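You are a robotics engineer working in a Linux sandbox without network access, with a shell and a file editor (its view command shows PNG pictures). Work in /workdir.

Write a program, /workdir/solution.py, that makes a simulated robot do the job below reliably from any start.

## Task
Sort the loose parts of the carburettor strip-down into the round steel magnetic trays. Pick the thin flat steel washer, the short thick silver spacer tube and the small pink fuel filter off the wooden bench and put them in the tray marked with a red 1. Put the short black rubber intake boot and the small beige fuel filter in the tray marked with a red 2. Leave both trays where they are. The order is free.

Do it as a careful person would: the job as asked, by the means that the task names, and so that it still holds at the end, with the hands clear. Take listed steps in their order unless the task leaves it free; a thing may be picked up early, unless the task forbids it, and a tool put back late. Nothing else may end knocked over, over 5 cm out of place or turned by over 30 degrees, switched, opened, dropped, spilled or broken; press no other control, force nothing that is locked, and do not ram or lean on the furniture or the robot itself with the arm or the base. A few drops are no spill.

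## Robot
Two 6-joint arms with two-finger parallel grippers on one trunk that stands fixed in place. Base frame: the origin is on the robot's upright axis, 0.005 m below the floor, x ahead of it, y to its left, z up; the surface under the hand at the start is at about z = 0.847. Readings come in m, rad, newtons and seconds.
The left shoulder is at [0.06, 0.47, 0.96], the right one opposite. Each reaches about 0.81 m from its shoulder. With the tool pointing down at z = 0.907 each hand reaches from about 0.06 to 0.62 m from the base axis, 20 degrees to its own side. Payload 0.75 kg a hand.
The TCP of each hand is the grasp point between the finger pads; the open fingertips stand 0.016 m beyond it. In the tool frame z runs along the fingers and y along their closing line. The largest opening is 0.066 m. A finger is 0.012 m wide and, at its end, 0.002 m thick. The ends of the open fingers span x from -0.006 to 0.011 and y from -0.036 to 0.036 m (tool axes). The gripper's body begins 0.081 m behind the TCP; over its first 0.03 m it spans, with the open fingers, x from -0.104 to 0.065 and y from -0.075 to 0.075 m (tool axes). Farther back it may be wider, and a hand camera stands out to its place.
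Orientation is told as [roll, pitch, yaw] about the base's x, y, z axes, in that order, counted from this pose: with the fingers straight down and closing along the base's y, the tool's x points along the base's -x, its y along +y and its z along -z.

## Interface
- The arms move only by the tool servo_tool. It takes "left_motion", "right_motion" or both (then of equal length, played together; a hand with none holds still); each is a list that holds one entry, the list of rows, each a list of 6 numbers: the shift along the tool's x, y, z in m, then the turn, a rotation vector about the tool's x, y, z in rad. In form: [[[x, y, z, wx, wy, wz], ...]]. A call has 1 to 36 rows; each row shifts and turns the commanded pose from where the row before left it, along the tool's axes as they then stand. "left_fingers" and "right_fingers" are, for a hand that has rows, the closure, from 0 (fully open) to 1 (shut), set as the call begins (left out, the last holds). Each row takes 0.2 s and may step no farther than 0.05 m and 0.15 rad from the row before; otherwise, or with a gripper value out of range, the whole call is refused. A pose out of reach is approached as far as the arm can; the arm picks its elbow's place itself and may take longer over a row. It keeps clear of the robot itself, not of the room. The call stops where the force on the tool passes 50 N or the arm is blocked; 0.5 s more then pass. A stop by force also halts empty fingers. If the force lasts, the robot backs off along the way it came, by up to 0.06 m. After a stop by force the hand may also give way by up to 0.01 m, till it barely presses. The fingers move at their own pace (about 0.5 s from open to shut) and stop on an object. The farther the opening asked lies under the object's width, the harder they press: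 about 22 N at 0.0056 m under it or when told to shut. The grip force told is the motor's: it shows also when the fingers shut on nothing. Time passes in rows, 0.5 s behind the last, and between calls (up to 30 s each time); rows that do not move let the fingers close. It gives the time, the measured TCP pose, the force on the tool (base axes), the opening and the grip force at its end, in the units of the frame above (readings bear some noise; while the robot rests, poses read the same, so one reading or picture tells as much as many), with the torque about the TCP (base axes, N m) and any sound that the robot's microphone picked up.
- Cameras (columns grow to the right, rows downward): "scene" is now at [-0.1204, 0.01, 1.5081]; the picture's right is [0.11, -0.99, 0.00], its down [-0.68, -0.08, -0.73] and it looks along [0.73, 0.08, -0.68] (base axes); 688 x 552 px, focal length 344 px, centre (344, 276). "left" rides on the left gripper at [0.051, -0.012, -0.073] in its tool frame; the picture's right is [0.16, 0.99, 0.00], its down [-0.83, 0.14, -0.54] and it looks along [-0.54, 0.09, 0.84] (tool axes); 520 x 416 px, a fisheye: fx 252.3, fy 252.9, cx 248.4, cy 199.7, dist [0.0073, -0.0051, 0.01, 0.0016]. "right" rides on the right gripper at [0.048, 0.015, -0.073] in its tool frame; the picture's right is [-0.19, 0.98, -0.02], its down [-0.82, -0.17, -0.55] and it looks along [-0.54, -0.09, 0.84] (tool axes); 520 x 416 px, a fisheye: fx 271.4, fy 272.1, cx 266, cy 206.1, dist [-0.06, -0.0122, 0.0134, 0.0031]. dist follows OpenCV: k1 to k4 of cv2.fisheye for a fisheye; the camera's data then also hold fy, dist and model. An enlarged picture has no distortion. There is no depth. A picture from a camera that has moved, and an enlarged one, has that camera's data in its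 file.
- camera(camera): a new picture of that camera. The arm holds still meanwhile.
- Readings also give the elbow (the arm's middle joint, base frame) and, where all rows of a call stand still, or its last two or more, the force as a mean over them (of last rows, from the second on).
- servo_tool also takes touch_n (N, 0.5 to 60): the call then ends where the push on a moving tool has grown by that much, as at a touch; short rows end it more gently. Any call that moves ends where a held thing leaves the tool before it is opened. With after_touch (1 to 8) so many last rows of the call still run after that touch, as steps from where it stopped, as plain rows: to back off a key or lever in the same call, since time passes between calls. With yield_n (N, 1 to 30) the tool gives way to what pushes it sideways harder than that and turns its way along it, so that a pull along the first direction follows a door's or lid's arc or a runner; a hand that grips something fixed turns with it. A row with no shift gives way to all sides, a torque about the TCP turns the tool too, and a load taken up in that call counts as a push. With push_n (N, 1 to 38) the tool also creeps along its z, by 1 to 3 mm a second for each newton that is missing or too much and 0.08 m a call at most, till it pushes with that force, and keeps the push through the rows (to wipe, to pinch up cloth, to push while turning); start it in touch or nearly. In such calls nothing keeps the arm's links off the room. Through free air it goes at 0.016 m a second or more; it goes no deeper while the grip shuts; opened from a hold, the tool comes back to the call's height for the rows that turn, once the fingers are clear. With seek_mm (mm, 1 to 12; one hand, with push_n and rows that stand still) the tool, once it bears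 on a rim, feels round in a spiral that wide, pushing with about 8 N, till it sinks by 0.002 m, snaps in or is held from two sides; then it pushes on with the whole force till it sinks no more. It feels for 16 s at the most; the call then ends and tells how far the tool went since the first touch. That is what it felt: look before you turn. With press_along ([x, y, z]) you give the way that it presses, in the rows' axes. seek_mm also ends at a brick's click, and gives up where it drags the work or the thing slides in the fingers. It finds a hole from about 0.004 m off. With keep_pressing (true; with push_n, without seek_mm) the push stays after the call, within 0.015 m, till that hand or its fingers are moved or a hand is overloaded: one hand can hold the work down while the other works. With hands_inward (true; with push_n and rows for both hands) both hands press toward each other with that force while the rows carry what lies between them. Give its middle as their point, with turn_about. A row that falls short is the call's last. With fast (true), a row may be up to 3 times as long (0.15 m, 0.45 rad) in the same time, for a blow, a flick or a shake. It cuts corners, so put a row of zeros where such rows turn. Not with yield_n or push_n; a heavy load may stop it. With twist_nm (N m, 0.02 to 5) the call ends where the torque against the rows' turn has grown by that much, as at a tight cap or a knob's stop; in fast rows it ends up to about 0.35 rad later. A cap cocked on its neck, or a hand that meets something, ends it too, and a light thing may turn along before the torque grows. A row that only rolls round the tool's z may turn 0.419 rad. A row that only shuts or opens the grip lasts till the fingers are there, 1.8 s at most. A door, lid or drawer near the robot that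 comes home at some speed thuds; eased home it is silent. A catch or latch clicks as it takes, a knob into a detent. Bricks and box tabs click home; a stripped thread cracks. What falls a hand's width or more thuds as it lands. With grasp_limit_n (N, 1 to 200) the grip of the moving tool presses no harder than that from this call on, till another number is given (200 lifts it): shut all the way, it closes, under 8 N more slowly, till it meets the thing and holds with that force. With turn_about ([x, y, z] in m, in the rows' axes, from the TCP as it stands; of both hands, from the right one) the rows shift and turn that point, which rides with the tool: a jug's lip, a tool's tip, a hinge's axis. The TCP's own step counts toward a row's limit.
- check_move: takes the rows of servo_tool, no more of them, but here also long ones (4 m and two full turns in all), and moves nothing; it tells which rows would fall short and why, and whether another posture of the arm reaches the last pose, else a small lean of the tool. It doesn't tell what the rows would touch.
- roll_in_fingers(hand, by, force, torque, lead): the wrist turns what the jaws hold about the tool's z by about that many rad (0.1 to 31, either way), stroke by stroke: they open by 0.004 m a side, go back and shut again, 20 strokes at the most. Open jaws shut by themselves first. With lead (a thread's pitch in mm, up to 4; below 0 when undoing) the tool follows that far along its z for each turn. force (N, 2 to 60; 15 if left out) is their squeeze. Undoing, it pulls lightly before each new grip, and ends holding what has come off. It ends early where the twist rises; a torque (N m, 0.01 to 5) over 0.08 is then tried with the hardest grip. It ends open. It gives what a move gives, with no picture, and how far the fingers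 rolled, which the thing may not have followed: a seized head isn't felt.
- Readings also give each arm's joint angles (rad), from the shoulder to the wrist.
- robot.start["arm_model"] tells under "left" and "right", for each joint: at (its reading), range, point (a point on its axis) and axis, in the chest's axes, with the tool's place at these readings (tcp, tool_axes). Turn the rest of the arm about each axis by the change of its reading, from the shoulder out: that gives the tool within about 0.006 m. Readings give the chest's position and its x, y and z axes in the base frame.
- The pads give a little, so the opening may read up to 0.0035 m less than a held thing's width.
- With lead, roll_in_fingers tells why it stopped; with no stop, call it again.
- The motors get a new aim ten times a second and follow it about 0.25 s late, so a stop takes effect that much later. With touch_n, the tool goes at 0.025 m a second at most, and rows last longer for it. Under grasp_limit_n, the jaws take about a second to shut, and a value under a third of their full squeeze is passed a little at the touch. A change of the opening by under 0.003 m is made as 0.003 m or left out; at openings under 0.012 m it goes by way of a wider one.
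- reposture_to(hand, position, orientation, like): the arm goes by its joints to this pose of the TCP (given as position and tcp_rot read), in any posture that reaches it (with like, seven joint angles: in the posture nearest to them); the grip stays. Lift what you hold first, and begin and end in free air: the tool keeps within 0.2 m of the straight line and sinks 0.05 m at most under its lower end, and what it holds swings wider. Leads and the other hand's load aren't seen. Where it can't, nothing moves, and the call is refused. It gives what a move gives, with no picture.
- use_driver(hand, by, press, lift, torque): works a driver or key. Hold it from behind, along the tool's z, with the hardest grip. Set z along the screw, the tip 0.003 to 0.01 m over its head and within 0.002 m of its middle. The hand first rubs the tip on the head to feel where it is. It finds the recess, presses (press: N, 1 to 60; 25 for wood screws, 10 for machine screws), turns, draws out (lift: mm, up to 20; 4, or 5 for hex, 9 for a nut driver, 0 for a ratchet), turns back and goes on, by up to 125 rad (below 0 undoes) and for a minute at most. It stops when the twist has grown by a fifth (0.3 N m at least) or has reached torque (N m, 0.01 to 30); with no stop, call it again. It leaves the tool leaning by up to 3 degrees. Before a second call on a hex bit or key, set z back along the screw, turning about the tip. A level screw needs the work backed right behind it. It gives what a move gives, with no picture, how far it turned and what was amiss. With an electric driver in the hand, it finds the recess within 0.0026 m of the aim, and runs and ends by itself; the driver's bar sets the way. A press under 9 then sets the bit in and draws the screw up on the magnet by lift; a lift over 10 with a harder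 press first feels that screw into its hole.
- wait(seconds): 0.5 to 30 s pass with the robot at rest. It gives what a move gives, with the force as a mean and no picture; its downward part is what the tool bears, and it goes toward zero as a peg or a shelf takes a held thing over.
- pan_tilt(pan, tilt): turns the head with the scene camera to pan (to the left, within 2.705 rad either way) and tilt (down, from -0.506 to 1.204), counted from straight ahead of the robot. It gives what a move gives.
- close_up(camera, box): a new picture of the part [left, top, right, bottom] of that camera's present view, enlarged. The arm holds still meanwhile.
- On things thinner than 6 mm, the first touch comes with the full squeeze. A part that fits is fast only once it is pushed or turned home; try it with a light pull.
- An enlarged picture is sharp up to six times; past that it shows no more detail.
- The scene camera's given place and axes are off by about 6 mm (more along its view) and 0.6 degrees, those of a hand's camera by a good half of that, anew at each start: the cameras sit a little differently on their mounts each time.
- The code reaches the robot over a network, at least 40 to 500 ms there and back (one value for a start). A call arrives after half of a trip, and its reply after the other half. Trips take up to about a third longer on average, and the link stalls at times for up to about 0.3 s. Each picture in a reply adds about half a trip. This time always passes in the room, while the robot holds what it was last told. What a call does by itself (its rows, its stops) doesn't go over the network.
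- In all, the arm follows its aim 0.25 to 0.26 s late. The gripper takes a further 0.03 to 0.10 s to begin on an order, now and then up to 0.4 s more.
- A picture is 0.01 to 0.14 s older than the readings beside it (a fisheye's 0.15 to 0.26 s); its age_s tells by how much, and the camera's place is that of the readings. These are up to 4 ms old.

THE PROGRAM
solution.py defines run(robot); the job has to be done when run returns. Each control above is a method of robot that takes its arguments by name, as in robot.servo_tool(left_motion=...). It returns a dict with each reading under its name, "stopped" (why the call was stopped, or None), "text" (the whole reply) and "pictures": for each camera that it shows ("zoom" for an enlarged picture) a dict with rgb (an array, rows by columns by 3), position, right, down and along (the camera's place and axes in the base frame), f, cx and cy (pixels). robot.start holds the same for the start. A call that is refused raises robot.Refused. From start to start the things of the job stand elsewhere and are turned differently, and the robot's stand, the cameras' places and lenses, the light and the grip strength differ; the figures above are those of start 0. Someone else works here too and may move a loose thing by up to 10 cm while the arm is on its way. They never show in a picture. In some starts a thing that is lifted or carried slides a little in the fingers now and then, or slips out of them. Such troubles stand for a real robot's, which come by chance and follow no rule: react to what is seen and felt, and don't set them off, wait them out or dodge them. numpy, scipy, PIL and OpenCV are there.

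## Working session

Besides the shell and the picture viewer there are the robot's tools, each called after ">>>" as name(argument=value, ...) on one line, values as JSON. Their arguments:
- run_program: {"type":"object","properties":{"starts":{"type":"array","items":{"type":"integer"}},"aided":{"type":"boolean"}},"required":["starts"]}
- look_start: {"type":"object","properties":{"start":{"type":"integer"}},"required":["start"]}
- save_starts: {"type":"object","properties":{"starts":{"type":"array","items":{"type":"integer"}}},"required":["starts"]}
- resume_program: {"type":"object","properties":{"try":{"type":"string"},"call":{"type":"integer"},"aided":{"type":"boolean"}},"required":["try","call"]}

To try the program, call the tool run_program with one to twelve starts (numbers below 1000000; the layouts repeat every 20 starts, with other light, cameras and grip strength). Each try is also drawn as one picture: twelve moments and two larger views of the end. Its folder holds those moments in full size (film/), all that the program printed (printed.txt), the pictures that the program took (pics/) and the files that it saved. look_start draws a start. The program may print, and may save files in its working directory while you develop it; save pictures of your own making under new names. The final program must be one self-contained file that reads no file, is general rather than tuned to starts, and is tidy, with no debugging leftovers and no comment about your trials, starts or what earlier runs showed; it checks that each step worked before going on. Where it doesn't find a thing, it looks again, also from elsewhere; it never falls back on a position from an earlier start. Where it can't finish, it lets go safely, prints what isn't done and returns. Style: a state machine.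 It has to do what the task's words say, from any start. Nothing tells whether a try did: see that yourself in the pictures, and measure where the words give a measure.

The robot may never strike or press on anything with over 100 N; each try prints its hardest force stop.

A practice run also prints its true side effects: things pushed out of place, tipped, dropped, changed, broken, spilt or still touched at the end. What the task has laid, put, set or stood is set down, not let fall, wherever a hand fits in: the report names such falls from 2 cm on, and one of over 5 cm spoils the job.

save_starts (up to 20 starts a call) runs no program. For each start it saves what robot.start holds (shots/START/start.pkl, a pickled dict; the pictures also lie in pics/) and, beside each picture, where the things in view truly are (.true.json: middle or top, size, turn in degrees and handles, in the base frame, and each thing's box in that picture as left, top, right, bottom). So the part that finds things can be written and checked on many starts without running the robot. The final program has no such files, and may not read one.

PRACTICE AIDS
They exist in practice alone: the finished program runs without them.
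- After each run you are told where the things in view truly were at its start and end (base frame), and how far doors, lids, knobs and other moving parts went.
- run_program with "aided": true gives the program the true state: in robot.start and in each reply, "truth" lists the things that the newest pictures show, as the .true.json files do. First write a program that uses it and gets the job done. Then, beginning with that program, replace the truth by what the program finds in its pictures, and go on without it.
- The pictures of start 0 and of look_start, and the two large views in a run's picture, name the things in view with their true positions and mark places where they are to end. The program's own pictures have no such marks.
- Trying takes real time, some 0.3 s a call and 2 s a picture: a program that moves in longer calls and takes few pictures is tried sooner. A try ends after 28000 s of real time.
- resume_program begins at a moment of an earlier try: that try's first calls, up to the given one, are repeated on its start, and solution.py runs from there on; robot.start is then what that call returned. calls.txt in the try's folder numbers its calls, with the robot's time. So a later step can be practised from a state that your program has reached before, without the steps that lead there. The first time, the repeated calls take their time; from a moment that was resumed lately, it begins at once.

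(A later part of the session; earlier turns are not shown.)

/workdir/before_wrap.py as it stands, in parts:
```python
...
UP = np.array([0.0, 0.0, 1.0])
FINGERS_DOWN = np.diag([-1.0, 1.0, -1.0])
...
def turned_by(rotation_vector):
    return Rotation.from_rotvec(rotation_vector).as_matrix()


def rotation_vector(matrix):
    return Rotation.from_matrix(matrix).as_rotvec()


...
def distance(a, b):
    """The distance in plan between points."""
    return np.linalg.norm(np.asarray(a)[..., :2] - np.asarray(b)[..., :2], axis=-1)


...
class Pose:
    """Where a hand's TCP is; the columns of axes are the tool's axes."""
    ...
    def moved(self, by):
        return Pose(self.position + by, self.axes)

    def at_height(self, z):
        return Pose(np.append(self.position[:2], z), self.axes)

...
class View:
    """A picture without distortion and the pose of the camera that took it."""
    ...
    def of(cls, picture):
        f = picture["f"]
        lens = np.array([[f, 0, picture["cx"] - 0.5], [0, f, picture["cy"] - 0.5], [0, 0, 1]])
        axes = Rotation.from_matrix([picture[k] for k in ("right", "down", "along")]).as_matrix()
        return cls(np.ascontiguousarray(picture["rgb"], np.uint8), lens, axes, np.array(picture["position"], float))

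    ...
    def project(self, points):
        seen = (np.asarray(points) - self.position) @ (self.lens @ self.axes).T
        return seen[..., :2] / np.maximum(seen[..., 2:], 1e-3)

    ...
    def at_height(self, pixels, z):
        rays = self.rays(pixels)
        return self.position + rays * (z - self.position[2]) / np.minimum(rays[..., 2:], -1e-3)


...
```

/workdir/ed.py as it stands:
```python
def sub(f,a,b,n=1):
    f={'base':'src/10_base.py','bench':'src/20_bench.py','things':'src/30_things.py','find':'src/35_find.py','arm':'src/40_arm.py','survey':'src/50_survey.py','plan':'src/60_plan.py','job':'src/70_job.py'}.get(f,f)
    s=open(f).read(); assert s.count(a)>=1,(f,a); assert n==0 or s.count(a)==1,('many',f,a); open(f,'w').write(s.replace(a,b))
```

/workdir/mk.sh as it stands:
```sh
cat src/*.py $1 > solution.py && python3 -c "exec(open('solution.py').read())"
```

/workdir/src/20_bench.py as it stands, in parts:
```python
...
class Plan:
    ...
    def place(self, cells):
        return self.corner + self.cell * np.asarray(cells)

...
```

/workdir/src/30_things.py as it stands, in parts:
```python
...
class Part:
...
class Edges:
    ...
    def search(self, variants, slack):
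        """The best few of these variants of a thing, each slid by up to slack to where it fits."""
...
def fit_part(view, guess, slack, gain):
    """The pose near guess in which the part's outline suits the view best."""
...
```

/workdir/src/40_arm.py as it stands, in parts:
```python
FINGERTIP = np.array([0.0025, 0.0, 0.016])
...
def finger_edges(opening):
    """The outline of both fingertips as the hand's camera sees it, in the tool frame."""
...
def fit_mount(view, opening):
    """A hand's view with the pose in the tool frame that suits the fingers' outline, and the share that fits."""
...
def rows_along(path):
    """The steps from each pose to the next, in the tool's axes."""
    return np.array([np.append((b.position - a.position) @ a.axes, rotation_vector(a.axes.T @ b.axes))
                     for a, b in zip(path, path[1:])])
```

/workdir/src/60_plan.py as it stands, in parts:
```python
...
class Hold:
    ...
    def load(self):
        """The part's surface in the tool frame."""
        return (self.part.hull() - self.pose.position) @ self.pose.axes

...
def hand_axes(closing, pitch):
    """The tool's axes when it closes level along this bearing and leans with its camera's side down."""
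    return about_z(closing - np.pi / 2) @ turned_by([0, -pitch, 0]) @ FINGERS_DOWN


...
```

View /workdir/v/a.png

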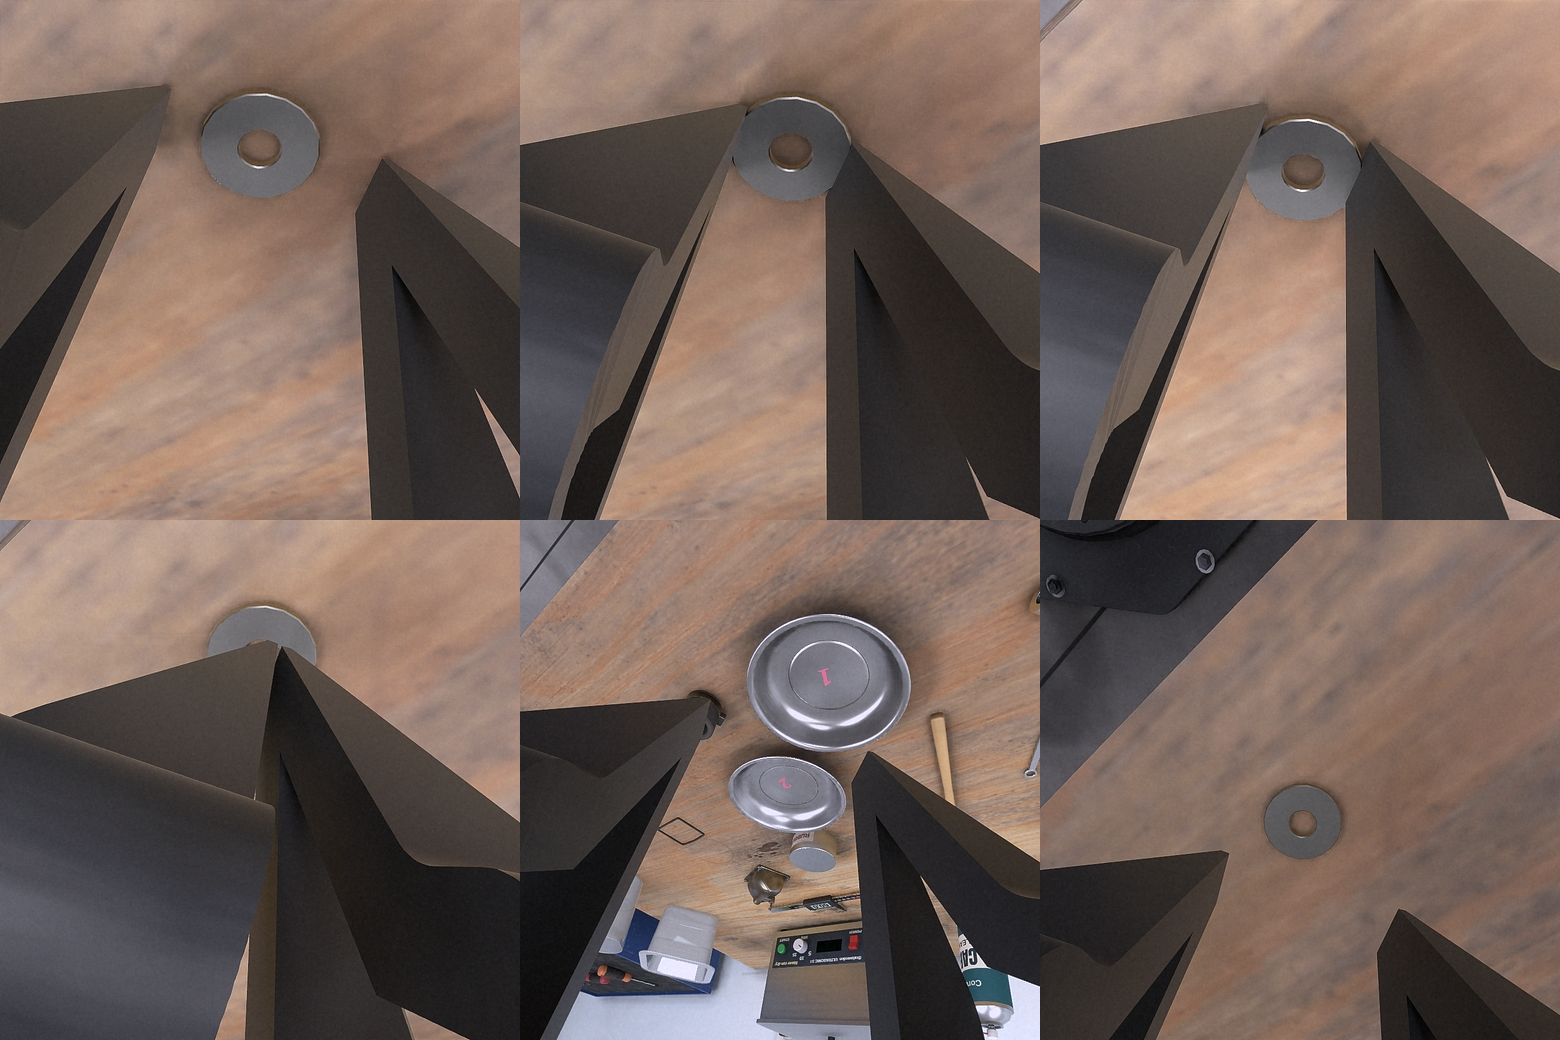

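```bash
cd /workdir
cat > exp7.py <<'EOF'

np.set_printoptions(precision=1,suppress=True,linewidth=2000)
def run(robot):
    r=robot.start
    def show(r): print(r['t'],r['left_position'],r['left_tcp_rot'],r['left_force'],r['left_grip_width'],r['left_grip_force'],r['left_joint angles'],r['stopped'])
    def pic():
        p=robot.camera(camera='left')['pictures']['left']
        robot.close_up(camera='left',box=[int(p['cx']-90),int(p['cy']-90),int(p['cx']+90),int(p['cy']+90)])
    r=robot.servo_tool(left_motion=[[[0]*6]*6],left_fingers=1.0,grasp_limit_n=14); show(r)
    pic()
    aim=Pose(np.array(r['left_position']),Rotation.from_euler('xyz',r['left_tcp_rot']).as_matrix()@FINGERS_DOWN)
    sh=np.array([0.06,0.47,0.96])
    for k in range(10):
        out=aim.position-sh; T=turned_by(np.cross(out,UP)*0.005/(out[:2]@out[:2]))
        new=Pose(sh+T@out,T@aim.axes)
        r=robot.servo_tool(left_motion=[rows_along([aim,new]).tolist()]); show(r); aim=new
        if k in (2,): pic()
        if r['left_grip_width']<0.005: break
    pic()
EOF
sh mk.sh exp7.py; python3 - <<'EOF'
import pickle,numpy as np
s=pickle.load(open('/workdir/shots/109/start.pkl','rb'))
for k,v in s['arm_model']['left'].items(): print(k,v)
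print(s['chest position'])
EOF
cat runs/030_start49/pics/034_zoom.json | tr -d ' \n'; echo; head -c 600 shots/109/pics/000_scene.true.json | tr -d ' \n'
```

```text
at [1.04091, 0.16825, 0.0, 1.23901, 0.0, 1.74638, 1.03987]
range [[-3.05433, 3.05433], [-1.81514, 1.22173], [0.0, 0.0], [0.03491, 3.10669], [-3.05433, 3.05433], [-1.8326, 2.19911], [-3.05433, 3.05433]]
point [[0.06, 0.47, -0.0481], [0.06, 0.47, 0.0], [0.06, 0.47, 0.0], [0.1151, 0.376, 0.2858], [0.2148, 0.2057, 0.3184], [0.2647, 0.1206, 0.3346], [0.2641, 0.1217, 0.2299]]
axis [[0.0, 0.0, -1.0], [0.8628, 0.5055, 0.0], [0.0, 0.0, 0.0], [0.8628, 0.5055, 0.0], [-0.4988, 0.8513, -0.1628], [0.8628, 0.5055, -0.0001], [0.0061, -0.0103, 0.9999]]
slides [False, False, False, False, False, False, False]
tcp [0.2636, 0.1227, 0.1349]
tool_axes [[-1.0, 0.0002, 0.0054], [0.0003, 0.9999, 0.0103], [-0.0054, 0.0103, -0.9999]]
[0.0001, 0.0001, 0.96]
{"position":[0.2819,0.1933,1.2056],"right":[0.5127,0.8519,-0.1065],"down":[0.5633,-0.2401,0.7906],"along":[0.648,-0.4654,-0.6029],"f":412.2,"cx":261.7,"cy":287.9,"age_s":0.242}
{"time_s":0.0,"things":[{"name":"steelwasher","centre":[0.303,0.151,0.874],"size":[0.017,0.017,0.002],"yaw":-4.0,"tilt":0,"foot_top_z":[0.873,0.875],"box":[252,297,260,304]},{"name":"magnetictray1","top":[0.465,0.07,0.884],"size":[0.077,0.077],"yaw":-85.0},{"name":"intakeboot","centre":[0.446,-0.067,0.892],"size":[0.045,0.037,0.037],"yaw":28.0,"tilt":0,"foot_top_z":[0.873,0.91],"box":[345,230,362,252]},{"name":"magnetictray2","top":[0.583,-0.046,0.884],"size":[0.077,0.077],"yaw":-85.0},{"name":"spacer","centre":[0.48
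```

>>> resume_program(try="030_start49", call=71)

```text
start 49: the program ran to its end; ended at 95 s after 10 calls; force stops 0; side effects: the hand isn't clear of washer; picture: runs/033_start49/film.png
truly, at the start (base frame, m): steel washer middle [0.303, 0.151, 0.874], turned -4.0 degrees; magnetic tray 1 top [0.465, 0.07, 0.884], turned -85.0 degrees; intake boot middle [0.446, -0.067, 0.892], turned 28.0 degrees; magnetic tray 2 top [0.583, -0.046, 0.884], turned -85.0 degrees; spacer middle [0.483, 0.25, 0.885], turned -140.0 degrees; fuel filter middle [0.413, 0.294, 0.884], turned 112.0 degrees; fuel filter middle [0.431, -0.282, 0.884], turned 145.0 degrees; magnetic tray middle [0.465, 0.07, 0.891], turned -85.0 degrees; magnetic tray middle [0.583, -0.046, 0.889], turned -85.0 degrees; jet spanner middle [0.624, 0.224, 0.875], turned -20.0 degrees; brass brush middle [0.641, 0.128, 0.884], turned -10.0 degrees
truly, at the end (base frame, m): steel washer middle [0.304, 0.151, 0.874], turned 15.0 degrees; magnetic tray 1 top [0.465, 0.07, 0.884], turned -85.0 degrees; intake boot middle [0.446, -0.067, 0.892], turned 28.0 degrees; magnetic tray 2 top [0.583, -0.046, 0.884], turned -85.0 degrees; spacer middle [0.483, 0.25, 0.885], turned -140.0 degrees; fuel filter middle [0.413, 0.294, 0.884], turned 112.0 degrees; fuel filter middle [0.431, -0.282, 0.884], turned 145.0 degrees; magnetic tray middle [0.465, 0.07, 0.891], turned -85.0 degrees; jet spanner middle [0.624, 0.224, 0.875], turned -20.0 degrees; magnetic tray middle [0.583, -0.046, 0.889], turned -85.0 degrees; brass brush middle [0.641, 0.128, 0.884], turned -10.0 degrees; measuring jug middle [0.699, -0.545, 0.941], turned -94.0 degrees; grease brush middle [0.737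, 0.032, 0.877], turned 3.0 degrees
90.5 [0.3084, 0.1503, 0.8887] [0.052, -0.07, -0.936] [-2.7, 2.8, 6.4] 0.0157 12.4 [0.935, 0.244, 0.0, 1.845, -0.061, 0.983, 0.035] None
91.6 [0.3084, 0.1503, 0.8887] [0.052, -0.07, -0.936] [3.3, -5.4, 4.7] 0.0157 12.7 [0.935, 0.244, 0.0, 1.845, -0.063, 0.983, 0.035] None
92.4 [0.3086, 0.1504, 0.8886] [0.05, -0.072, -0.936] [9.5, -14.0, 1.4] 0.0157 12.7 [0.935, 0.244, 0.0, 1.847, -0.061, 0.981, 0.033] None
94.1 [0.3082, 0.151, 0.8906] [0.052, -0.073, -0.936] [-3.0, 3.1, -0.3] 0.0 0.0 [0.935, 0.237, 0.0, 1.848, -0.063, 0.983, 0.033] stopped in row 1 (left hand): the held thing left the tool; the commanded pose is now the measured one
```

```bash
cd /workdir
cat > exp7.py <<'EOF'

np.set_printoptions(precision=2,suppress=True,linewidth=2000)
class H:
    def __init__(s,robot):
        s.robot=robot; s.note(robot.start); s.aim=s.read
    def note(s,r):
        s.r=r; s.read=Pose(np.array(r['left_position']),Rotation.from_euler('xyz',r['left_tcp_rot']).as_matrix()@FINGERS_DOWN)
        if r['stopped']: s.aim=s.read
    def go(s,*aims,n=2,opening=None,**k):
        rows=np.repeat(rows_along([s.aim,*aims])/n,n,axis=0); s.aim=aims[-1]
        if opening is not None: k['left_fingers']=1-opening/0.066
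        s.note(s.robot.servo_tool(left_motion=[rows.tolist()],**k))
    def bear(s,f):
        for _ in range(4):
            z=s.read.position[2]; s.go(s.aim,n=8,push_n=f); d=z-s.read.position[2]; s.aim=s.aim.moved(-d*UP)
            if d<0.0005: break
    def show(s,*a): print(*a,'tip',s.read.place(FINGERTIP)*1e3,'roll %.2f pitch %.1f'%tuple(np.degrees(s.read.axes[2,[1,0]])),s.r['left_force'][2],s.r['left_grip_width'],s.r['left_grip_force'],(s.r['stopped'] or '')[:60])
def run(robot):
    h=H(robot); h.show('start'); p0=h.aim
    side=p0.moved(-0.025*p0.axes[:,0]*[1,1,0])
    h.go(p0.moved(0.04*UP),side.moved(0.04*UP))
    for roll,w in ((0,.066),(0,0.016),(2,.066),(-2,.066),(1,.066),(-1,.066),(0,.032)):
        p=Pose(side.position,side.axes@turned_by([np.radians(roll),0,0]))
        h.go(h.aim.moved(0.035*UP),opening=w)
        h.go(p.at_height(h.aim.position[2]))
        for _ in range(3): h.go(h.aim.moved((p0.position[2]+0.003-h.read.position[2])*UP),n=3)
        h.bear(4); h.show(roll,w)
    h.bear(10); h.show('10N')
    h.bear(20); h.show('20N')
    h.go(h.aim.moved(0.05*UP))
EOF
sh mk.sh exp7.py
```

```text
(no output)
```

>>> resume_program(try="030_start49", call=71)

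```text
start 49: the program ran to its end; ended at 166 s after 53 calls; force stops 0; side effects: none; picture: runs/034_start49/film.png
truly, at the start (base frame, m): steel washer middle [0.303, 0.151, 0.874], turned -4.0 degrees; magnetic tray 1 top [0.465, 0.07, 0.884], turned -85.0 degrees; intake boot middle [0.446, -0.067, 0.892], turned 28.0 degrees; magnetic tray 2 top [0.583, -0.046, 0.884], turned -85.0 degrees; spacer middle [0.483, 0.25, 0.885], turned -140.0 degrees; fuel filter middle [0.413, 0.294, 0.884], turned 112.0 degrees; fuel filter middle [0.431, -0.282, 0.884], turned 145.0 degrees; magnetic tray middle [0.465, 0.07, 0.891], turned -85.0 degrees; magnetic tray middle [0.583, -0.046, 0.889], turned -85.0 degrees; jet spanner middle [0.624, 0.224, 0.875], turned -20.0 degrees; brass brush middle [0.641, 0.128, 0.884], turned -10.0 degrees
truly, at the end (base frame, m): steel washer middle [0.303, 0.151, 0.874], turned -4.0 degrees; magnetic tray 1 top [0.465, 0.07, 0.884], turned -85.0 degrees; intake boot middle [0.446, -0.067, 0.892], turned 28.0 degrees; magnetic tray 2 top [0.583, -0.046, 0.884], turned -85.0 degrees; spacer middle [0.483, 0.25, 0.885], turned -140.0 degrees; fuel filter middle [0.413, 0.294, 0.884], turned 112.0 degrees; fuel filter middle [0.431, -0.282, 0.884], turned 145.0 degrees; magnetic tray middle [0.465, 0.07, 0.891], turned -85.0 degrees; jet spanner middle [0.624, 0.224, 0.875], turned -20.0 degrees; magnetic tray middle [0.583, -0.046, 0.889], turned -85.0 degrees; brass brush middle [0.641, 0.128, 0.884], turned -10.0 degrees; grease brush middle [0.737, 0.032, 0.877], turned 3.0 degrees; measuring jug middle [0.699, -0.545, 0.941], turned -94.0 degrees
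start tip [309.68 153.22 872.69] roll 3.08 pitch -4.0 10.2 0.0319 0.1 
0 0.066 tip [323.75 132.98 872.68] roll 2.91 pitch -4.1 9.9 0.0661 0.1 
0 0.016 tip [324.23 132.83 872.29] roll 2.97 pitch -3.9 9.6 0.0157 0.1 
2 0.066 tip [323.71 132.66 872.87] roll 1.20 pitch -3.8 9.9 0.0655 0.0 
-2 0.066 tip [325.35 133.63 874.12] roll 4.80 pitch -3.9 8.9 0.0655 0.1 
1 0.066 tip [325.48 133.33 872.57] roll 2.11 pitch -4.1 9.9 0.0655 0.0 
-1 0.066 tip [326.16 133.75 873.5 ] roll 3.88 pitch -4.0 9.5 0.0655 0.0 
0 0.032 tip [325.6  133.   872.49] roll 2.80 pitch -3.9 8.4 0.0316 0.0 
10N tip [325.62 132.97 872.48] roll 2.80 pitch -4.0 13.6 0.0316 0.0 
20N tip [326.31 132.26 872.27] roll 2.80 pitch -4.5 24.3 0.0316 0.1
```

```bash
cd /workdir
cat > t30.py <<'EOF'
import glob,json,sys
exec(''.join(open(f).read() for f in sorted(glob.glob('src/*.py'))))
np.set_printoptions(precision=2,suppress=True,linewidth=200)
def pic(p):
    j=json.load(open(p+'.json')); j['rgb']=cv2.imread(p+'.png')[...,::-1]; return j
read=Pose(np.array([0.3098, 0.1516, 0.8888]),Rotation.from_euler('xyz',[0.054, -0.07, -0.934]).as_matrix()@FINGERS_DOWN)
eye=View.of(pic('runs/032_start49/pics/087_zoom'))
mount=(eye.axes@read.axes,(eye.position-read.position)@read.axes)
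print(mount[1]*1e3)
ims=[]
for p,w in (('runs/030_start49/pics/034_zoom',0.04),('runs/031_start49/pics/034_zoom',0.04),('runs/032_start49/pics/087_zoom',0.0319)):
    v=View.of(pic(p)); v=View(v.rgb,v.lens,*mount)
    f,fit=fit_mount(v,w)
    print(p,fit,(f.position-mount[1])*1e3,np.degrees(rotation_vector(f.axes.T@mount[0])))
    im=v.rgb[...,::-1].copy()
    for q in f.project(finger_edges(w)[0]): cv2.circle(im,tuple(np.int32(q*16)),16,(0,255,0),-1,shift=4)
    ims.append(im)
cv2.imwrite('v/a.png',np.hstack(ims))
EOF
python3 t30.py; cat > t31.py <<'EOF'
import glob,json,re,numpy as np
for d in sorted(glob.glob('runs/0[123]*_start*')):
    try: L=open(d+'/log.txt').read()
    except: continue
    n=int(d.split('start')[1]); T=json.load(open(f'shots/{100+n%20}/pics/000_scene.true.json'))['things']
    m=re.search(r'== measure -> CHOOSE z([\d.]+).*',L); r=re.search(r'rescale ([\d.]+) z([\d.]+)',L)
    if not(m and r): continue
    P={k:np.array([float(a),float(b)]) for k,a,b in re.findall(r'(\w{4})[\d.]+@([-\d.]+),([-\d.]+)',m.group(0))}
    t={k:np.array(x['centre'][:2]) for x in T for k,nm in (('spac','spacer'),('boot','intake boot')) if x['name']==nm}
    if len(t)<2 or not all(k in P for k in t): continue
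    true=np.linalg.norm(t['spac']-t['boot'])/np.linalg.norm(P['spac']-P['boot'])
    a=re.search(r'GRASP (\w) washer',L).group(1); c=re.findall(r'cal '+a+r'\w+ (.*)',L)
    print(d[5:].replace('start',''),f'true {true:.3f} used {r.group(1)} diff {100*(float(r.group(1))-true):+.1f}',re.sub(' +',' ',c[0]) if c else '')
EOF
python3 t31.py
```

```text
[ 43.45 -15.28 -69.43]
runs/030_start49/pics/034_zoom 0.9166666666666666 [1.88 3.13 0.05] [-0.11  0.05  0.99]
runs/031_start49/pics/034_zoom 0.9166666666666666 [1.87 3.12 0.06] [-0.1   0.05  0.98]
runs/032_start49/pics/087_zoom 0.9666666666666667 [ 3.63  0.43 -6.49] [ 0.21  0.15 -0.24]
011_1 true 0.929 used 0.93 diff +0.1 [ 3.9 0.2 -2.8] 0.87
011_4 true 0.975 used 0.975 diff +0.0 [-7.4 1. 1.6] 0.95
011_5 true 1.010 used 1.009 diff -0.1 [-2.7 -0. 1.4] 1.0
011_6 true 1.030 used 1.03 diff -0.0 [ 5.6 -0. -5.6] 0.98
012_10 true 0.990 used 0.988 diff -0.2 [-2. -1.1 7. ] 0.93
012_11 true 0.966 used 0.977 diff +1.1 [ 2.7 -1.1 -2.4] 1.0
012_12 true 1.026 used 1.035 diff +0.9 [-1.4 -8.4 3.7] 0.97
012_13 true 0.990 used 1.001 diff +1.1 [ 4.6 -1.7 -8.2] 1.0
012_7 true 1.002 used 0.997 diff -0.5 [ 0.5 -3.4 -2.2] 0.97
012_8 true 1.005 used 1.015 diff +1.0 [ 6.3 -1.5 -3.6] 0.98
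012_9 true 0.959 used 0.97 diff +1.1 [4. 1.5 2.1] 0.98
013_10 true 0.984 used 0.983 diff -0.1 [-2.3 -1.2 6.9] 1.0
013_11 true 0.963 used 0.978 diff +1.5 [ 2.8 -1. -2.4] 1.0
013_12 true 1.026 used 1.034 diff +0.8 [-1.4 -8.4 3.7] 0.95
013_5 true 1.010 used 1.009 diff -0.1 [-2.7 -0. 1.3] 0.98
013_9 true 0.959 used 0.969 diff +1.0 [4. 1.5 2.2] 0.98
018_14 true 0.993 used 1.003 diff +1.0 [1.2 0.8 1. ] 0.98
018_16 true 1.033 used 1.04 diff +0.7 [-1.3 1.7 -3.1] 1.0
018_18 true 0.958 used 0.96 diff +0.2 [ 1.2 -1.4 -3.7] 1.0
019_14 true 0.998 used 1.007 diff +0.9 [1.2 0.8 1. ] 0.97
019_16 true 1.035 used 1.039 diff +0.4 [-1.3 1.8 -3. ] 1.0
019_18 true 0.960 used 0.968 diff +0.8 [ 1.2 -1.4 -3.7] 0.98
020_15 true 0.968 used 0.975 diff +0.7 [-0.1 1.7 2.8] 1.0
020_17 true 0.966 used 0.964 diff -0.2 [-4.6 1.7 3.1] 1.0
020_19 true 0.964 used 0.968 diff +0.4 [-4.9 -2.3 4. ] 1.0
020_25 true 0.998 used 0.997 diff -0.1 [ 1.4 1.7 -0.8] 0.98
020_27 true 1.077 used 1.066 diff -1.1 [ 2.4 -3.1 -3.2] 1.0
020_31 true 1.069 used 1.076 diff +0.7 [-0.7 -1.4 3.1] 1.0
020_32 true 1.006 used 1.016 diff +1.0 [ 1.6 -1.6 2.2] 1.0
020_36 true 1.044 used 1.051 diff +0.7 [-3.2 -1.8 -1.7] 0.92
023_12 true 1.026 used 1.034 diff +0.8 [-1.5 -8.7 3.7] 0.97
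023_13 true 0.988 used 1.0 diff +1.2 [ 4.5 -1.7 -8.3] 0.95
023_17 true 0.966 used 0.97 diff +0.4 [-4.6 1.7 3.1] 1.0
023_27 true 1.060 used 1.05 diff -1.0 [ 2.4 -3.2 -3.2] 1.0
024_10 true 0.991 used 0.992 diff +0.1 [-2.2 -1.2 6.8] 1.0
024_12 true 1.023 used 1.031 diff +0.8 [-1.4 -8.4 3.7] 0.95
024_13 true 0.988 used 0.998 diff +1.0 [ 4.7 -1.7 -8.2] 1.0
026_41 true 1.016 used 1.023 diff +0.7 [ 0.5 -3. -1.5] 0.93
026_42 true 0.986 used 0.988 diff +0.2 [5.5 0.1 1.9] 0.95
026_43 true 0.993 used 0.991 diff -0.2 [-0.6 1.6 0.4] 0.97
026_44 true 1.011 used 1.025 diff +1.4 [-3.7 -0.5 0.3] 1.0
026_45 true 0.969 used 0.97 diff +0.1 [ 0.5 3.8 -1.1] 0.98
026_46 true 0.992 used 0.989 diff -0.3 [-1.6 0.6 1.2] 0.95
027_10 true 0.994 used 0.991 diff -0.3 [-1.9 -1. 7. ] 0.87
029_3 true 0.979 used 0.971 diff -0.8 [-4.9 -0.2 4.6] 0.98
029_7 true 1.009 used 1.003 diff -0.6 [ 0.3 -3.4 -2.3] 1.0
031_49 true 0.937 used 0.89 diff -4.7 [1.7 3.2 0.3] 0.92
031_50 true 0.994 used 0.987 diff -0.7 [ 5. -4.5 -6.9] 1.0
031_55 true 1.004 used 1.008 diff +0.4 [-2.2 0.2 -1.8] 0.97
031_57 true 1.065 used 1.082 diff +1.7 [-2.3 -2.8 -1.3] 0.95
```

View /workdir/v/a.png

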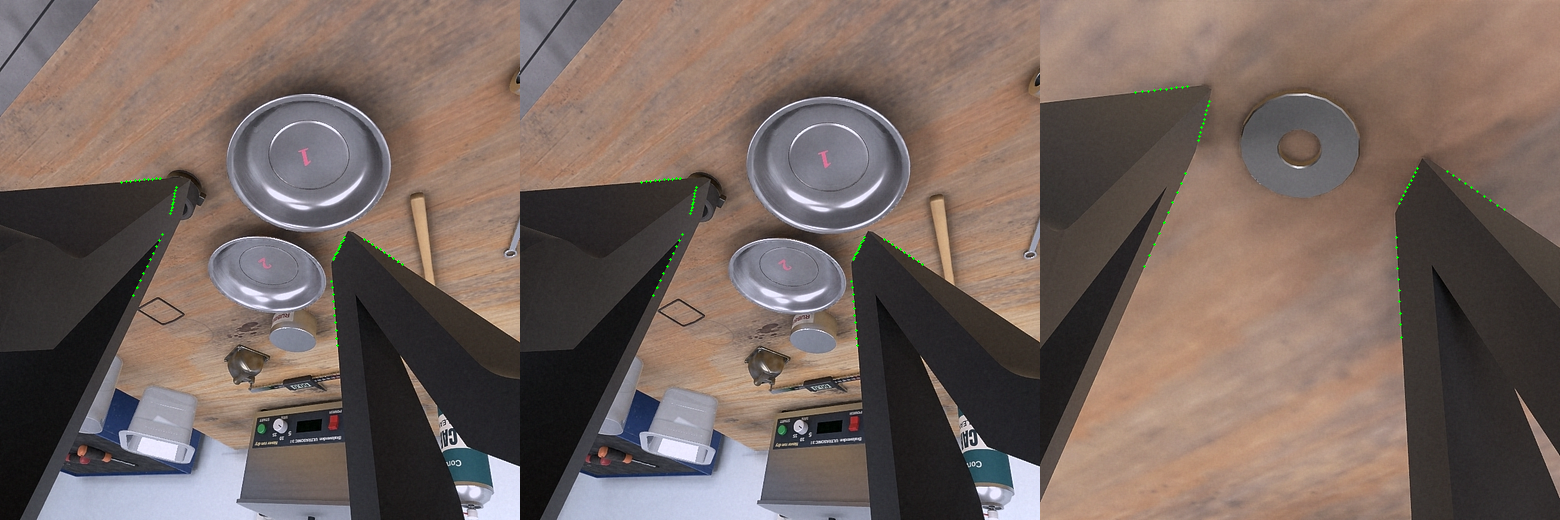

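```bash
cd /workdir
cat > exp8.py <<'EOF'

np.set_printoptions(precision=2,suppress=True,linewidth=2000)
class H:
    def __init__(s,robot):
        s.robot=robot; s.note(robot.start); s.aim=s.read
    def note(s,r):
        s.r=r; s.read=Pose(np.array(r['left_position']),Rotation.from_euler('xyz',r['left_tcp_rot']).as_matrix()@FINGERS_DOWN)
        s.w=r['left_grip_width']
        if r['stopped']: s.aim=s.read
    def go(s,*aims,n=2,opening=None,**k):
        rows=np.repeat(rows_along([s.aim,*aims])/n,n,axis=0); s.aim=aims[-1]
        if opening is not None: k['left_fingers']=1-opening/0.066
        s.note(s.robot.servo_tool(left_motion=[rows.tolist()],**k))
    @property
    def pose(s): return Pose(s.read.position,s.turn@s.read.axes)
    def steer(s,p,n=4,**k):
        d=np.clip(p.position-s.pose.position,-.06,.06)
        s.go(Pose(s.aim.position+d,p.axes@s.pose.axes.T@s.aim.axes),n=n,**k)
    def bear(s,f,roll=None):
        for _ in range(4):
            z=s.read.position[2]; e=0 if roll is None else s.pose.axes[2,1]-np.radians(roll)
            a=Pose(s.aim.position,s.aim.axes@turned_by([e,0,0]))
            s.go(a,n=8,push_n=f,press_along=(-UP@a.axes).tolist()); d=z-s.read.position[2]; s.aim=s.aim.moved(-d*UP)
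            if d<0.001: break
    def find(s,guess,z):
        v=View.of(s.robot.close_up(camera='left',box=s.box)['pictures']['zoom']); p=s.pose
        return fit_part(View(v.rgb,v.lens,s.mount[0]@p.axes.T,p.place(s.mount[1])),replace(guess,base=z,size=.95),0.012,1)
def run(robot):
    h=H(robot); p0=h.read
    h.turn=p0.axes@turned_by([np.radians(2.05),np.radians(-1.0),0])@p0.axes.T
    print('true roll,pitch',np.degrees(h.pose.axes[2,[1,0]]))
    c=robot.camera(camera='left')['pictures']['left']; h.box=[int(c['cx']-120),int(c['cy']-140),int(c['cx']+120),int(c['cy']+100)]
    v=View.of(robot.close_up(camera='left',box=h.box)['pictures']['zoom'])
    f,fit=fit_mount(View(v.rgb,v.lens,v.axes@p0.axes,(v.position-p0.position)@p0.axes),h.w); h.mount=f.axes,f.position
    z=0.8718; w=h.find(Part('washer',h.pose.place(FINGERTIP)[:2],z,True),z); home=w.xy
    print('fit',fit,'washer',w.score,w.radius,(w.centre-h.pose.place(FINGERTIP))@h.pose.axes*1e3)
    h.go(h.aim.moved(0.04*UP))
    for case in CASES:
        c=dict(roll=0,pitch=0,x=0,force=14,push=3,narrow=0,pushclose=0); c.update(case)
        pit=np.radians(c['pitch']); axes=hand_axes(p0.closing,pit)@turned_by([-np.radians(c['roll']),0,0])
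        def at(up):
            pos=np.append(w.xy,0)-axes@(FINGERTIP+[c['x']*1e-3,0,0]); pos[2]=z-(axes@(FINGERTIP+[0.005*np.sign(pit),0,0]))[2]+up
            return Pose(pos,axes)
        h.steer(at(0.03),opening=0.033,grasp_limit_n=30); h.steer(at(0.018)); h.steer(at(0.012))
        w=h.find(w,z)
        h.steer(at(0.006)); h.steer(at(0.003)); h.bear(c['push'],c['roll'])
        if c['narrow']:
            h.go(h.aim,n=3,opening=0.021); h.bear(c['narrow'])
        q=h.pose; off=(w.centre-q.place(FINGERTIP))@q.axes*1e3
        k=dict(push_n=c['pushclose'],press_along=(-UP@h.aim.axes).tolist()) if c['pushclose'] else {}
        h.go(h.aim,n=10,opening=0,grasp_limit_n=c['force'],**k); w0=h.w; dz=(h.pose.position-q.position)[2]*1e3
        if 'then' in c: h.go(h.aim,n=4,opening=0,grasp_limit_n=c['then'])
        h.go(h.aim.moved(0.03*UP)); h.go(h.aim,n=3); w1=h.w
        ok=w1>0.01
        print(case,f"| roll {np.degrees(q.axes[2,1]):.1f} pit {-np.degrees(q.axes[2,0]):.1f} x {off[0]:.1f} dz {dz:.1f} w {w0*1e3:.1f} {w1*1e3:.1f}",'OK' if ok else 'LOST')
        if ok:
            w=replace(w,xy=home); h.steer(at(0.008)); h.steer(at(0.003)); h.bear(2)
            h.go(h.aim,n=4,opening=0.033); h.go(h.aim.moved(0.03*UP))
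        else: h.go(h.aim.moved(0.02*UP))
EOF
cat > cases.py <<'EOF'
CASES=[dict(force=f,roll=r) for f in (14,8,5,22) for r in (0,1.5,3,-1.5,-3)]+[dict(pitch=5,x=x,roll=r) for x in (-2,1,3) for r in (0,1.5)]
EOF
sh mk.sh "exp8.py cases.py"
```

```text
(no output)
```

>>> resume_program(try="030_start49", call=71)

```text
start 49: the program ran to its end; ended at 608 s after 330 calls; force stops 0; side effects: none; picture: runs/035_start49/film.png
truly, at the start (base frame, m): steel washer middle [0.303, 0.151, 0.874], turned -4.0 degrees; magnetic tray 1 top [0.465, 0.07, 0.884], turned -85.0 degrees; intake boot middle [0.446, -0.067, 0.892], turned 28.0 degrees; magnetic tray 2 top [0.583, -0.046, 0.884], turned -85.0 degrees; spacer middle [0.483, 0.25, 0.885], turned -140.0 degrees; fuel filter middle [0.413, 0.294, 0.884], turned 112.0 degrees; fuel filter middle [0.431, -0.282, 0.884], turned 145.0 degrees; magnetic tray middle [0.465, 0.07, 0.891], turned -85.0 degrees; magnetic tray middle [0.583, -0.046, 0.889], turned -85.0 degrees; jet spanner middle [0.624, 0.224, 0.875], turned -20.0 degrees; brass brush middle [0.641, 0.128, 0.884], turned -10.0 degrees
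truly, at the end (base frame, m): steel washer middle [0.28, 0.156, 0.874], turned 13.0 degrees; intake boot middle [0.446, -0.067, 0.892], turned 28.0 degrees; magnetic tray 2 top [0.583, -0.046, 0.884], turned -85.0 degrees; spacer middle [0.483, 0.25, 0.885], turned -140.0 degrees; fuel filter middle [0.413, 0.294, 0.884], turned 112.0 degrees; fuel filter middle [0.431, -0.282, 0.884], turned 145.0 degrees; magnetic tray middle [0.465, 0.07, 0.891], turned -85.0 degrees; magnetic tray middle [0.583, -0.046, 0.889], turned -85.0 degrees; brass brush middle [0.641, 0.128, 0.884], turned -10.0 degrees; jet spanner middle [0.624, 0.224, 0.875], turned -20.0 degrees; measuring jug middle [0.699, -0.545, 0.941], turned -94.0 degrees; hardened old gasket middle [0.622, -0.275, 0.874]; grease tin lid middle [0.715, -0.081, 0.903], turned -33.0 degrees; grease tin middle [0.715, -0.081, 0.89], turned -33.0 degrees
true roll,pitch [ 1.04 -5.  ]
fit 1.0 washer 0.7377228892760853 0.008752737302710763 [ 0.64 -1.68 -0.02]
{'force': 14, 'roll': 0} | roll 0.2 pit -0.0 x -0.3 dz 0.3 w 15.7 15.7 OK
{'force': 14, 'roll': 1.5} | roll 1.5 pit 0.2 x 2.1 dz -0.3 w 15.4 15.4 OK
{'force': 14, 'roll': 3} | roll 2.6 pit -0.4 x -1.0 dz -0.6 w 15.7 0.0 LOST
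{'force': 14, 'roll': -1.5} | roll -1.4 pit 0.0 x 0.9 dz -0.1 w 15.7 0.0 LOST
{'force': 14, 'roll': -3} | roll -3.0 pit 0.2 x 1.2 dz 0.4 w 0.0 0.0 LOST
{'force': 8, 'roll': 0} | roll 0.0 pit -0.0 x -0.4 dz 0.0 w 15.7 0.0 LOST
{'force': 8, 'roll': 1.5} | roll 1.5 pit -0.0 x 0.3 dz 0.1 w 15.9 15.9 OK
{'force': 8, 'roll': 3} | roll 2.9 pit -0.2 x -0.1 dz -0.6 w 0.0 0.0 LOST
{'force': 8, 'roll': -1.5} | roll -1.4 pit -0.1 x 1.0 dz -0.4 w 0.0 0.0 LOST
{'force': 8, 'roll': -3} | roll -3.0 pit 0.7 x 3.1 dz -1.0 w 0.0 0.0 LOST
{'force': 5, 'roll': 0} | roll 0.0 pit 0.3 x 2.6 dz -0.1 w 0.0 0.0 LOST
{'force': 5, 'roll': 1.5} | roll 1.4 pit 0.2 x 3.4 dz -0.3 w 0.0 0.0 LOST
{'force': 5, 'roll': 3} | roll 2.9 pit -0.1 x 1.9 dz -0.9 w 0.0 0.0 LOST
{'force': 5, 'roll': -1.5} | roll -1.4 pit 0.1 x 2.0 dz -0.7 w 0.0 0.0 LOST
{'force': 5, 'roll': -3} | roll -3.0 pit -0.1 x -1.2 dz -1.1 w 0.0 0.0 LOST
{'force': 22, 'roll': 0} | roll 0.2 pit 0.0 x 0.9 dz 0.0 w 0.6 0.6 LOST
{'force': 22, 'roll': 1.5} | roll 1.3 pit 0.4 x 2.7 dz 0.1 w 0.0 0.0 LOST
{'force': 22, 'roll': 3} | roll 2.8 pit 0.8 x 1.4 dz 0.5 w 0.0 0.0 LOST
{'force': 22, 'roll': -1.5} | roll -1.5 pit 0.3 x 2.8 dz -0.8 w 0.0 0.0 LOST
{'force': 22, 'roll': -3} | roll -3.0 pit 0.2 x -0.0 dz -0.9 w 0.0 0.0 LOST
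{'pitch': 5, 'x': -2, 'roll': 0} | roll -0.2 pit 5.0 x 0.0 dz -1.5 w 0.0 0.0 LOST
{'pitch': 5, 'x': -2, 'roll': 1.5} | roll 1.4 pit 5.4 x 2.6 dz 0.4 w 0.0 0.0 LOST
{'pitch': 5, 'x': 1, 'roll': 0} | roll 0.1 pit 5.0 x -0.0 dz -0.4 w 0.0 0.0 LOST
{'pitch': 5, 'x': 1, 'roll': 1.5} | roll 1.5 pit 5.9 x 2.2 dz -0.5 w 0.0 0.0 LOST
{'pitch': 5, 'x': 3, 'roll': 0} | roll -0.1 pit 5.4 x 4.9 dz -0.1 w 0.0 0.0 LOST
{'pitch': 5, 'x': 3, 'roll': 1.5} | roll 1.5 pit 5.1 x 5.1 dz -1.9 w 0.9 0.9 LOST
```

```bash
cd /workdir && python3 - <<'EOF'
from ed import sub
sub('exp8.py','size=.95),0.012,1)','size=.95),0.035,1)')
sub('exp8.py',"        w=h.find(w,z)\n","        old=w.xy; w=h.find(w,z)\n        if distance(old,w.xy)>0.005: h.steer(at(0.015)); h.steer(at(0.012)); w=h.find(w,z)\n        if w.score<0.55: print('unseen',w.score); break\n")
sub('exp8.py',"c['cx']-120),int(c['cy']-140),int(c['cx']+120),int(c['cy']+100)","c['cx']-150),int(c['cy']-170),int(c['cx']+150),int(c['cy']+130)")
sub('exp8.py',"print(case,","print(*(f'{k}{v}' for k,v in case.items()),")
EOF
cat > cases.py <<'EOF'
CASES=[dict(m,roll=r) for m in (dict(force=8),dict(force=22),dict(force=40),dict(narrow=5),dict(narrow=12),dict(pushclose=4),dict(push=12,force=22)) for r in (0,1.5,3,-1.5,-3)]
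EOF
sh mk.sh "exp8.py cases.py"
```

```text
(no output)
```

>>> resume_program(try="030_start49", call=71)

```text
start 49: the program ran to its end; ended at 953 s after 559 calls; force stops 0; side effects: the hand isn't clear of washer; picture: runs/036_start49/film.png
truly, at the start (base frame, m): steel washer middle [0.303, 0.151, 0.874], turned -4.0 degrees; magnetic tray 1 top [0.465, 0.07, 0.884], turned -85.0 degrees; intake boot middle [0.446, -0.067, 0.892], turned 28.0 degrees; magnetic tray 2 top [0.583, -0.046, 0.884], turned -85.0 degrees; spacer middle [0.483, 0.25, 0.885], turned -140.0 degrees; fuel filter middle [0.413, 0.294, 0.884], turned 112.0 degrees; fuel filter middle [0.431, -0.282, 0.884], turned 145.0 degrees; magnetic tray middle [0.465, 0.07, 0.891], turned -85.0 degrees; magnetic tray middle [0.583, -0.046, 0.889], turned -85.0 degrees; jet spanner middle [0.624, 0.224, 0.875], turned -20.0 degrees; brass brush middle [0.641, 0.128, 0.884], turned -10.0 degrees
truly, at the end (base frame, m): steel washer middle [0.291, 0.139, 0.874], turned 15.0 degrees; magnetic tray 1 top [0.465, 0.07, 0.884], turned -85.0 degrees; intake boot middle [0.446, -0.067, 0.892], turned 28.0 degrees; magnetic tray 2 top [0.583, -0.046, 0.884], turned -85.0 degrees; spacer middle [0.483, 0.25, 0.885], turned -140.0 degrees; fuel filter middle [0.413, 0.294, 0.884], turned 112.0 degrees; fuel filter middle [0.431, -0.282, 0.884], turned 145.0 degrees; magnetic tray middle [0.465, 0.07, 0.891], turned -85.0 degrees; jet spanner middle [0.624, 0.224, 0.875], turned -20.0 degrees; magnetic tray middle [0.583, -0.046, 0.889], turned -85.0 degrees; brass brush middle [0.641, 0.128, 0.884], turned -10.0 degrees; measuring jug middle [0.699, -0.545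, 0.941], turned -94.0 degrees
true roll,pitch [ 1.04 -5.  ]
fit 1.0 washer 0.756802036111869 0.00849804997566218 [ 0.52 -1.27  0.02]
force8 roll0 | roll -0.0 pit -0.1 x -0.7 dz 0.1 w 15.7 0.0 LOST
force8 roll1.5 | roll 1.3 pit 1.7 x 3.0 dz 0.1 w 15.7 15.7 OK
force8 roll3 | roll 3.2 pit 0.1 x 0.4 dz -0.1 w 15.7 0.0 LOST
force8 roll-1.5 | roll -1.5 pit 0.0 x -0.2 dz -0.3 w 15.7 0.0 LOST
force8 roll-3 | roll -3.0 pit 0.0 x 0.5 dz -0.3 w 15.7 0.0 LOST
force22 roll0 | roll 0.1 pit -0.3 x 0.2 dz -0.2 w 15.4 15.4 OK
force22 roll1.5 | roll 1.5 pit 0.3 x 3.4 dz -0.6 w 15.4 15.4 OK
force22 roll3 | roll 2.9 pit -0.4 x -0.7 dz -0.1 w 15.4 0.0 LOST
force22 roll-1.5 | roll -1.4 pit 0.3 x 1.7 dz -0.1 w 15.4 0.0 LOST
force22 roll-3 | roll -3.0 pit 0.0 x 0.9 dz 0.4 w 0.0 0.0 LOST
force40 roll0 | roll -0.0 pit 0.1 x 0.9 dz 0.0 w 15.1 0.0 LOST
force40 roll1.5 | roll 1.4 pit 0.2 x 0.1 dz 0.0 w 15.1 15.1 OK
force40 roll3 | roll 3.2 pit 0.7 x 4.5 dz 0.2 w 0.0 0.0 LOST
force40 roll-1.5 | roll -1.4 pit 0.5 x 3.6 dz -0.2 w 15.1 15.1 OK
force40 roll-3 | roll -2.7 pit -0.3 x -0.6 dz 0.5 w 0.0 0.0 LOST
narrow5 roll0 | roll 0.2 pit 0.2 x 0.2 dz 0.0 w 15.7 15.7 OK
narrow5 roll1.5 | roll 1.3 pit 0.6 x 0.5 dz 0.0 w 15.7 15.7 OK
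narrow5 roll3 | roll 2.7 pit 0.5 x 3.9 dz -0.1 w 15.4 0.0 LOST
narrow5 roll-1.5 | roll -1.1 pit 0.0 x 0.2 dz -0.1 w 15.7 0.0 LOST
narrow5 roll-3 | roll -3.0 pit 0.1 x -0.7 dz 0.7 w 0.0 0.0 LOST
narrow12 roll0 | roll 0.4 pit 1.2 x 6.0 dz -0.3 w 15.4 15.4 OK
narrow12 roll1.5 | roll 1.5 pit 0.4 x 0.5 dz 0.0 w 15.7 15.7 OK
narrow12 roll3 | roll 3.1 pit 0.7 x 1.4 dz -0.2 w 15.4 15.4 OK
narrow12 roll-1.5 | roll -1.4 pit -0.1 x 0.5 dz 0.0 w 15.7 0.0 LOST
narrow12 roll-3 | roll -2.9 pit 0.2 x -0.9 dz 0.0 w 15.7 0.3 LOST
pushclose4 roll0 | roll 0.1 pit -0.1 x 0.8 dz -0.1 w 15.7 15.7 OK
pushclose4 roll1.5 | roll 1.5 pit 0.4 x 2.4 dz 0.3 w 15.4 15.4 OK
pushclose4 roll3 | roll 2.8 pit -0.2 x -0.5 dz -0.4 w 15.7 0.0 LOST
pushclose4 roll-1.5 | roll -1.4 pit 0.2 x 0.0 dz -0.3 w 15.7 0.0 LOST
pushclose4 roll-3 | roll -3.0 pit -0.0 x 0.4 dz 0.4 w 0.0 0.0 LOST
push12 force22 roll0 | roll -0.0 pit 0.9 x 2.4 dz -0.3 w 15.4 15.4 OK
push12 force22 roll1.5 | roll 1.5 pit -0.1 x -0.5 dz 0.2 w 15.4 15.4 OK
push12 force22 roll3 | roll 2.9 pit 0.3 x 1.2 dz -0.3 w 15.4 15.4 OK
push12 force22 roll-1.5 | roll -1.5 pit -0.1 x -0.6 dz -0.4 w 15.4 0.0 LOST
push12 force22 roll-3 | roll -3.0 pit 0.1 x 0.1 dz -0.4 w 15.4 0.0 LOST
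```

```bash
cd /workdir
cat > cases.py <<'EOF'
CASES=[dict(m,pitch=p,x=x,roll=1.2) for m in (dict(push=3),dict(push=12,force=22)) for p,xs in ((5,(-2,0,2,4,6)),(10,(0,2,4,6)),(20,(2,4,6,8)),(-5,(-3,0,3))) for x in xs]
EOF
sh mk.sh "exp8.py cases.py"
```

```text
(no output)
```

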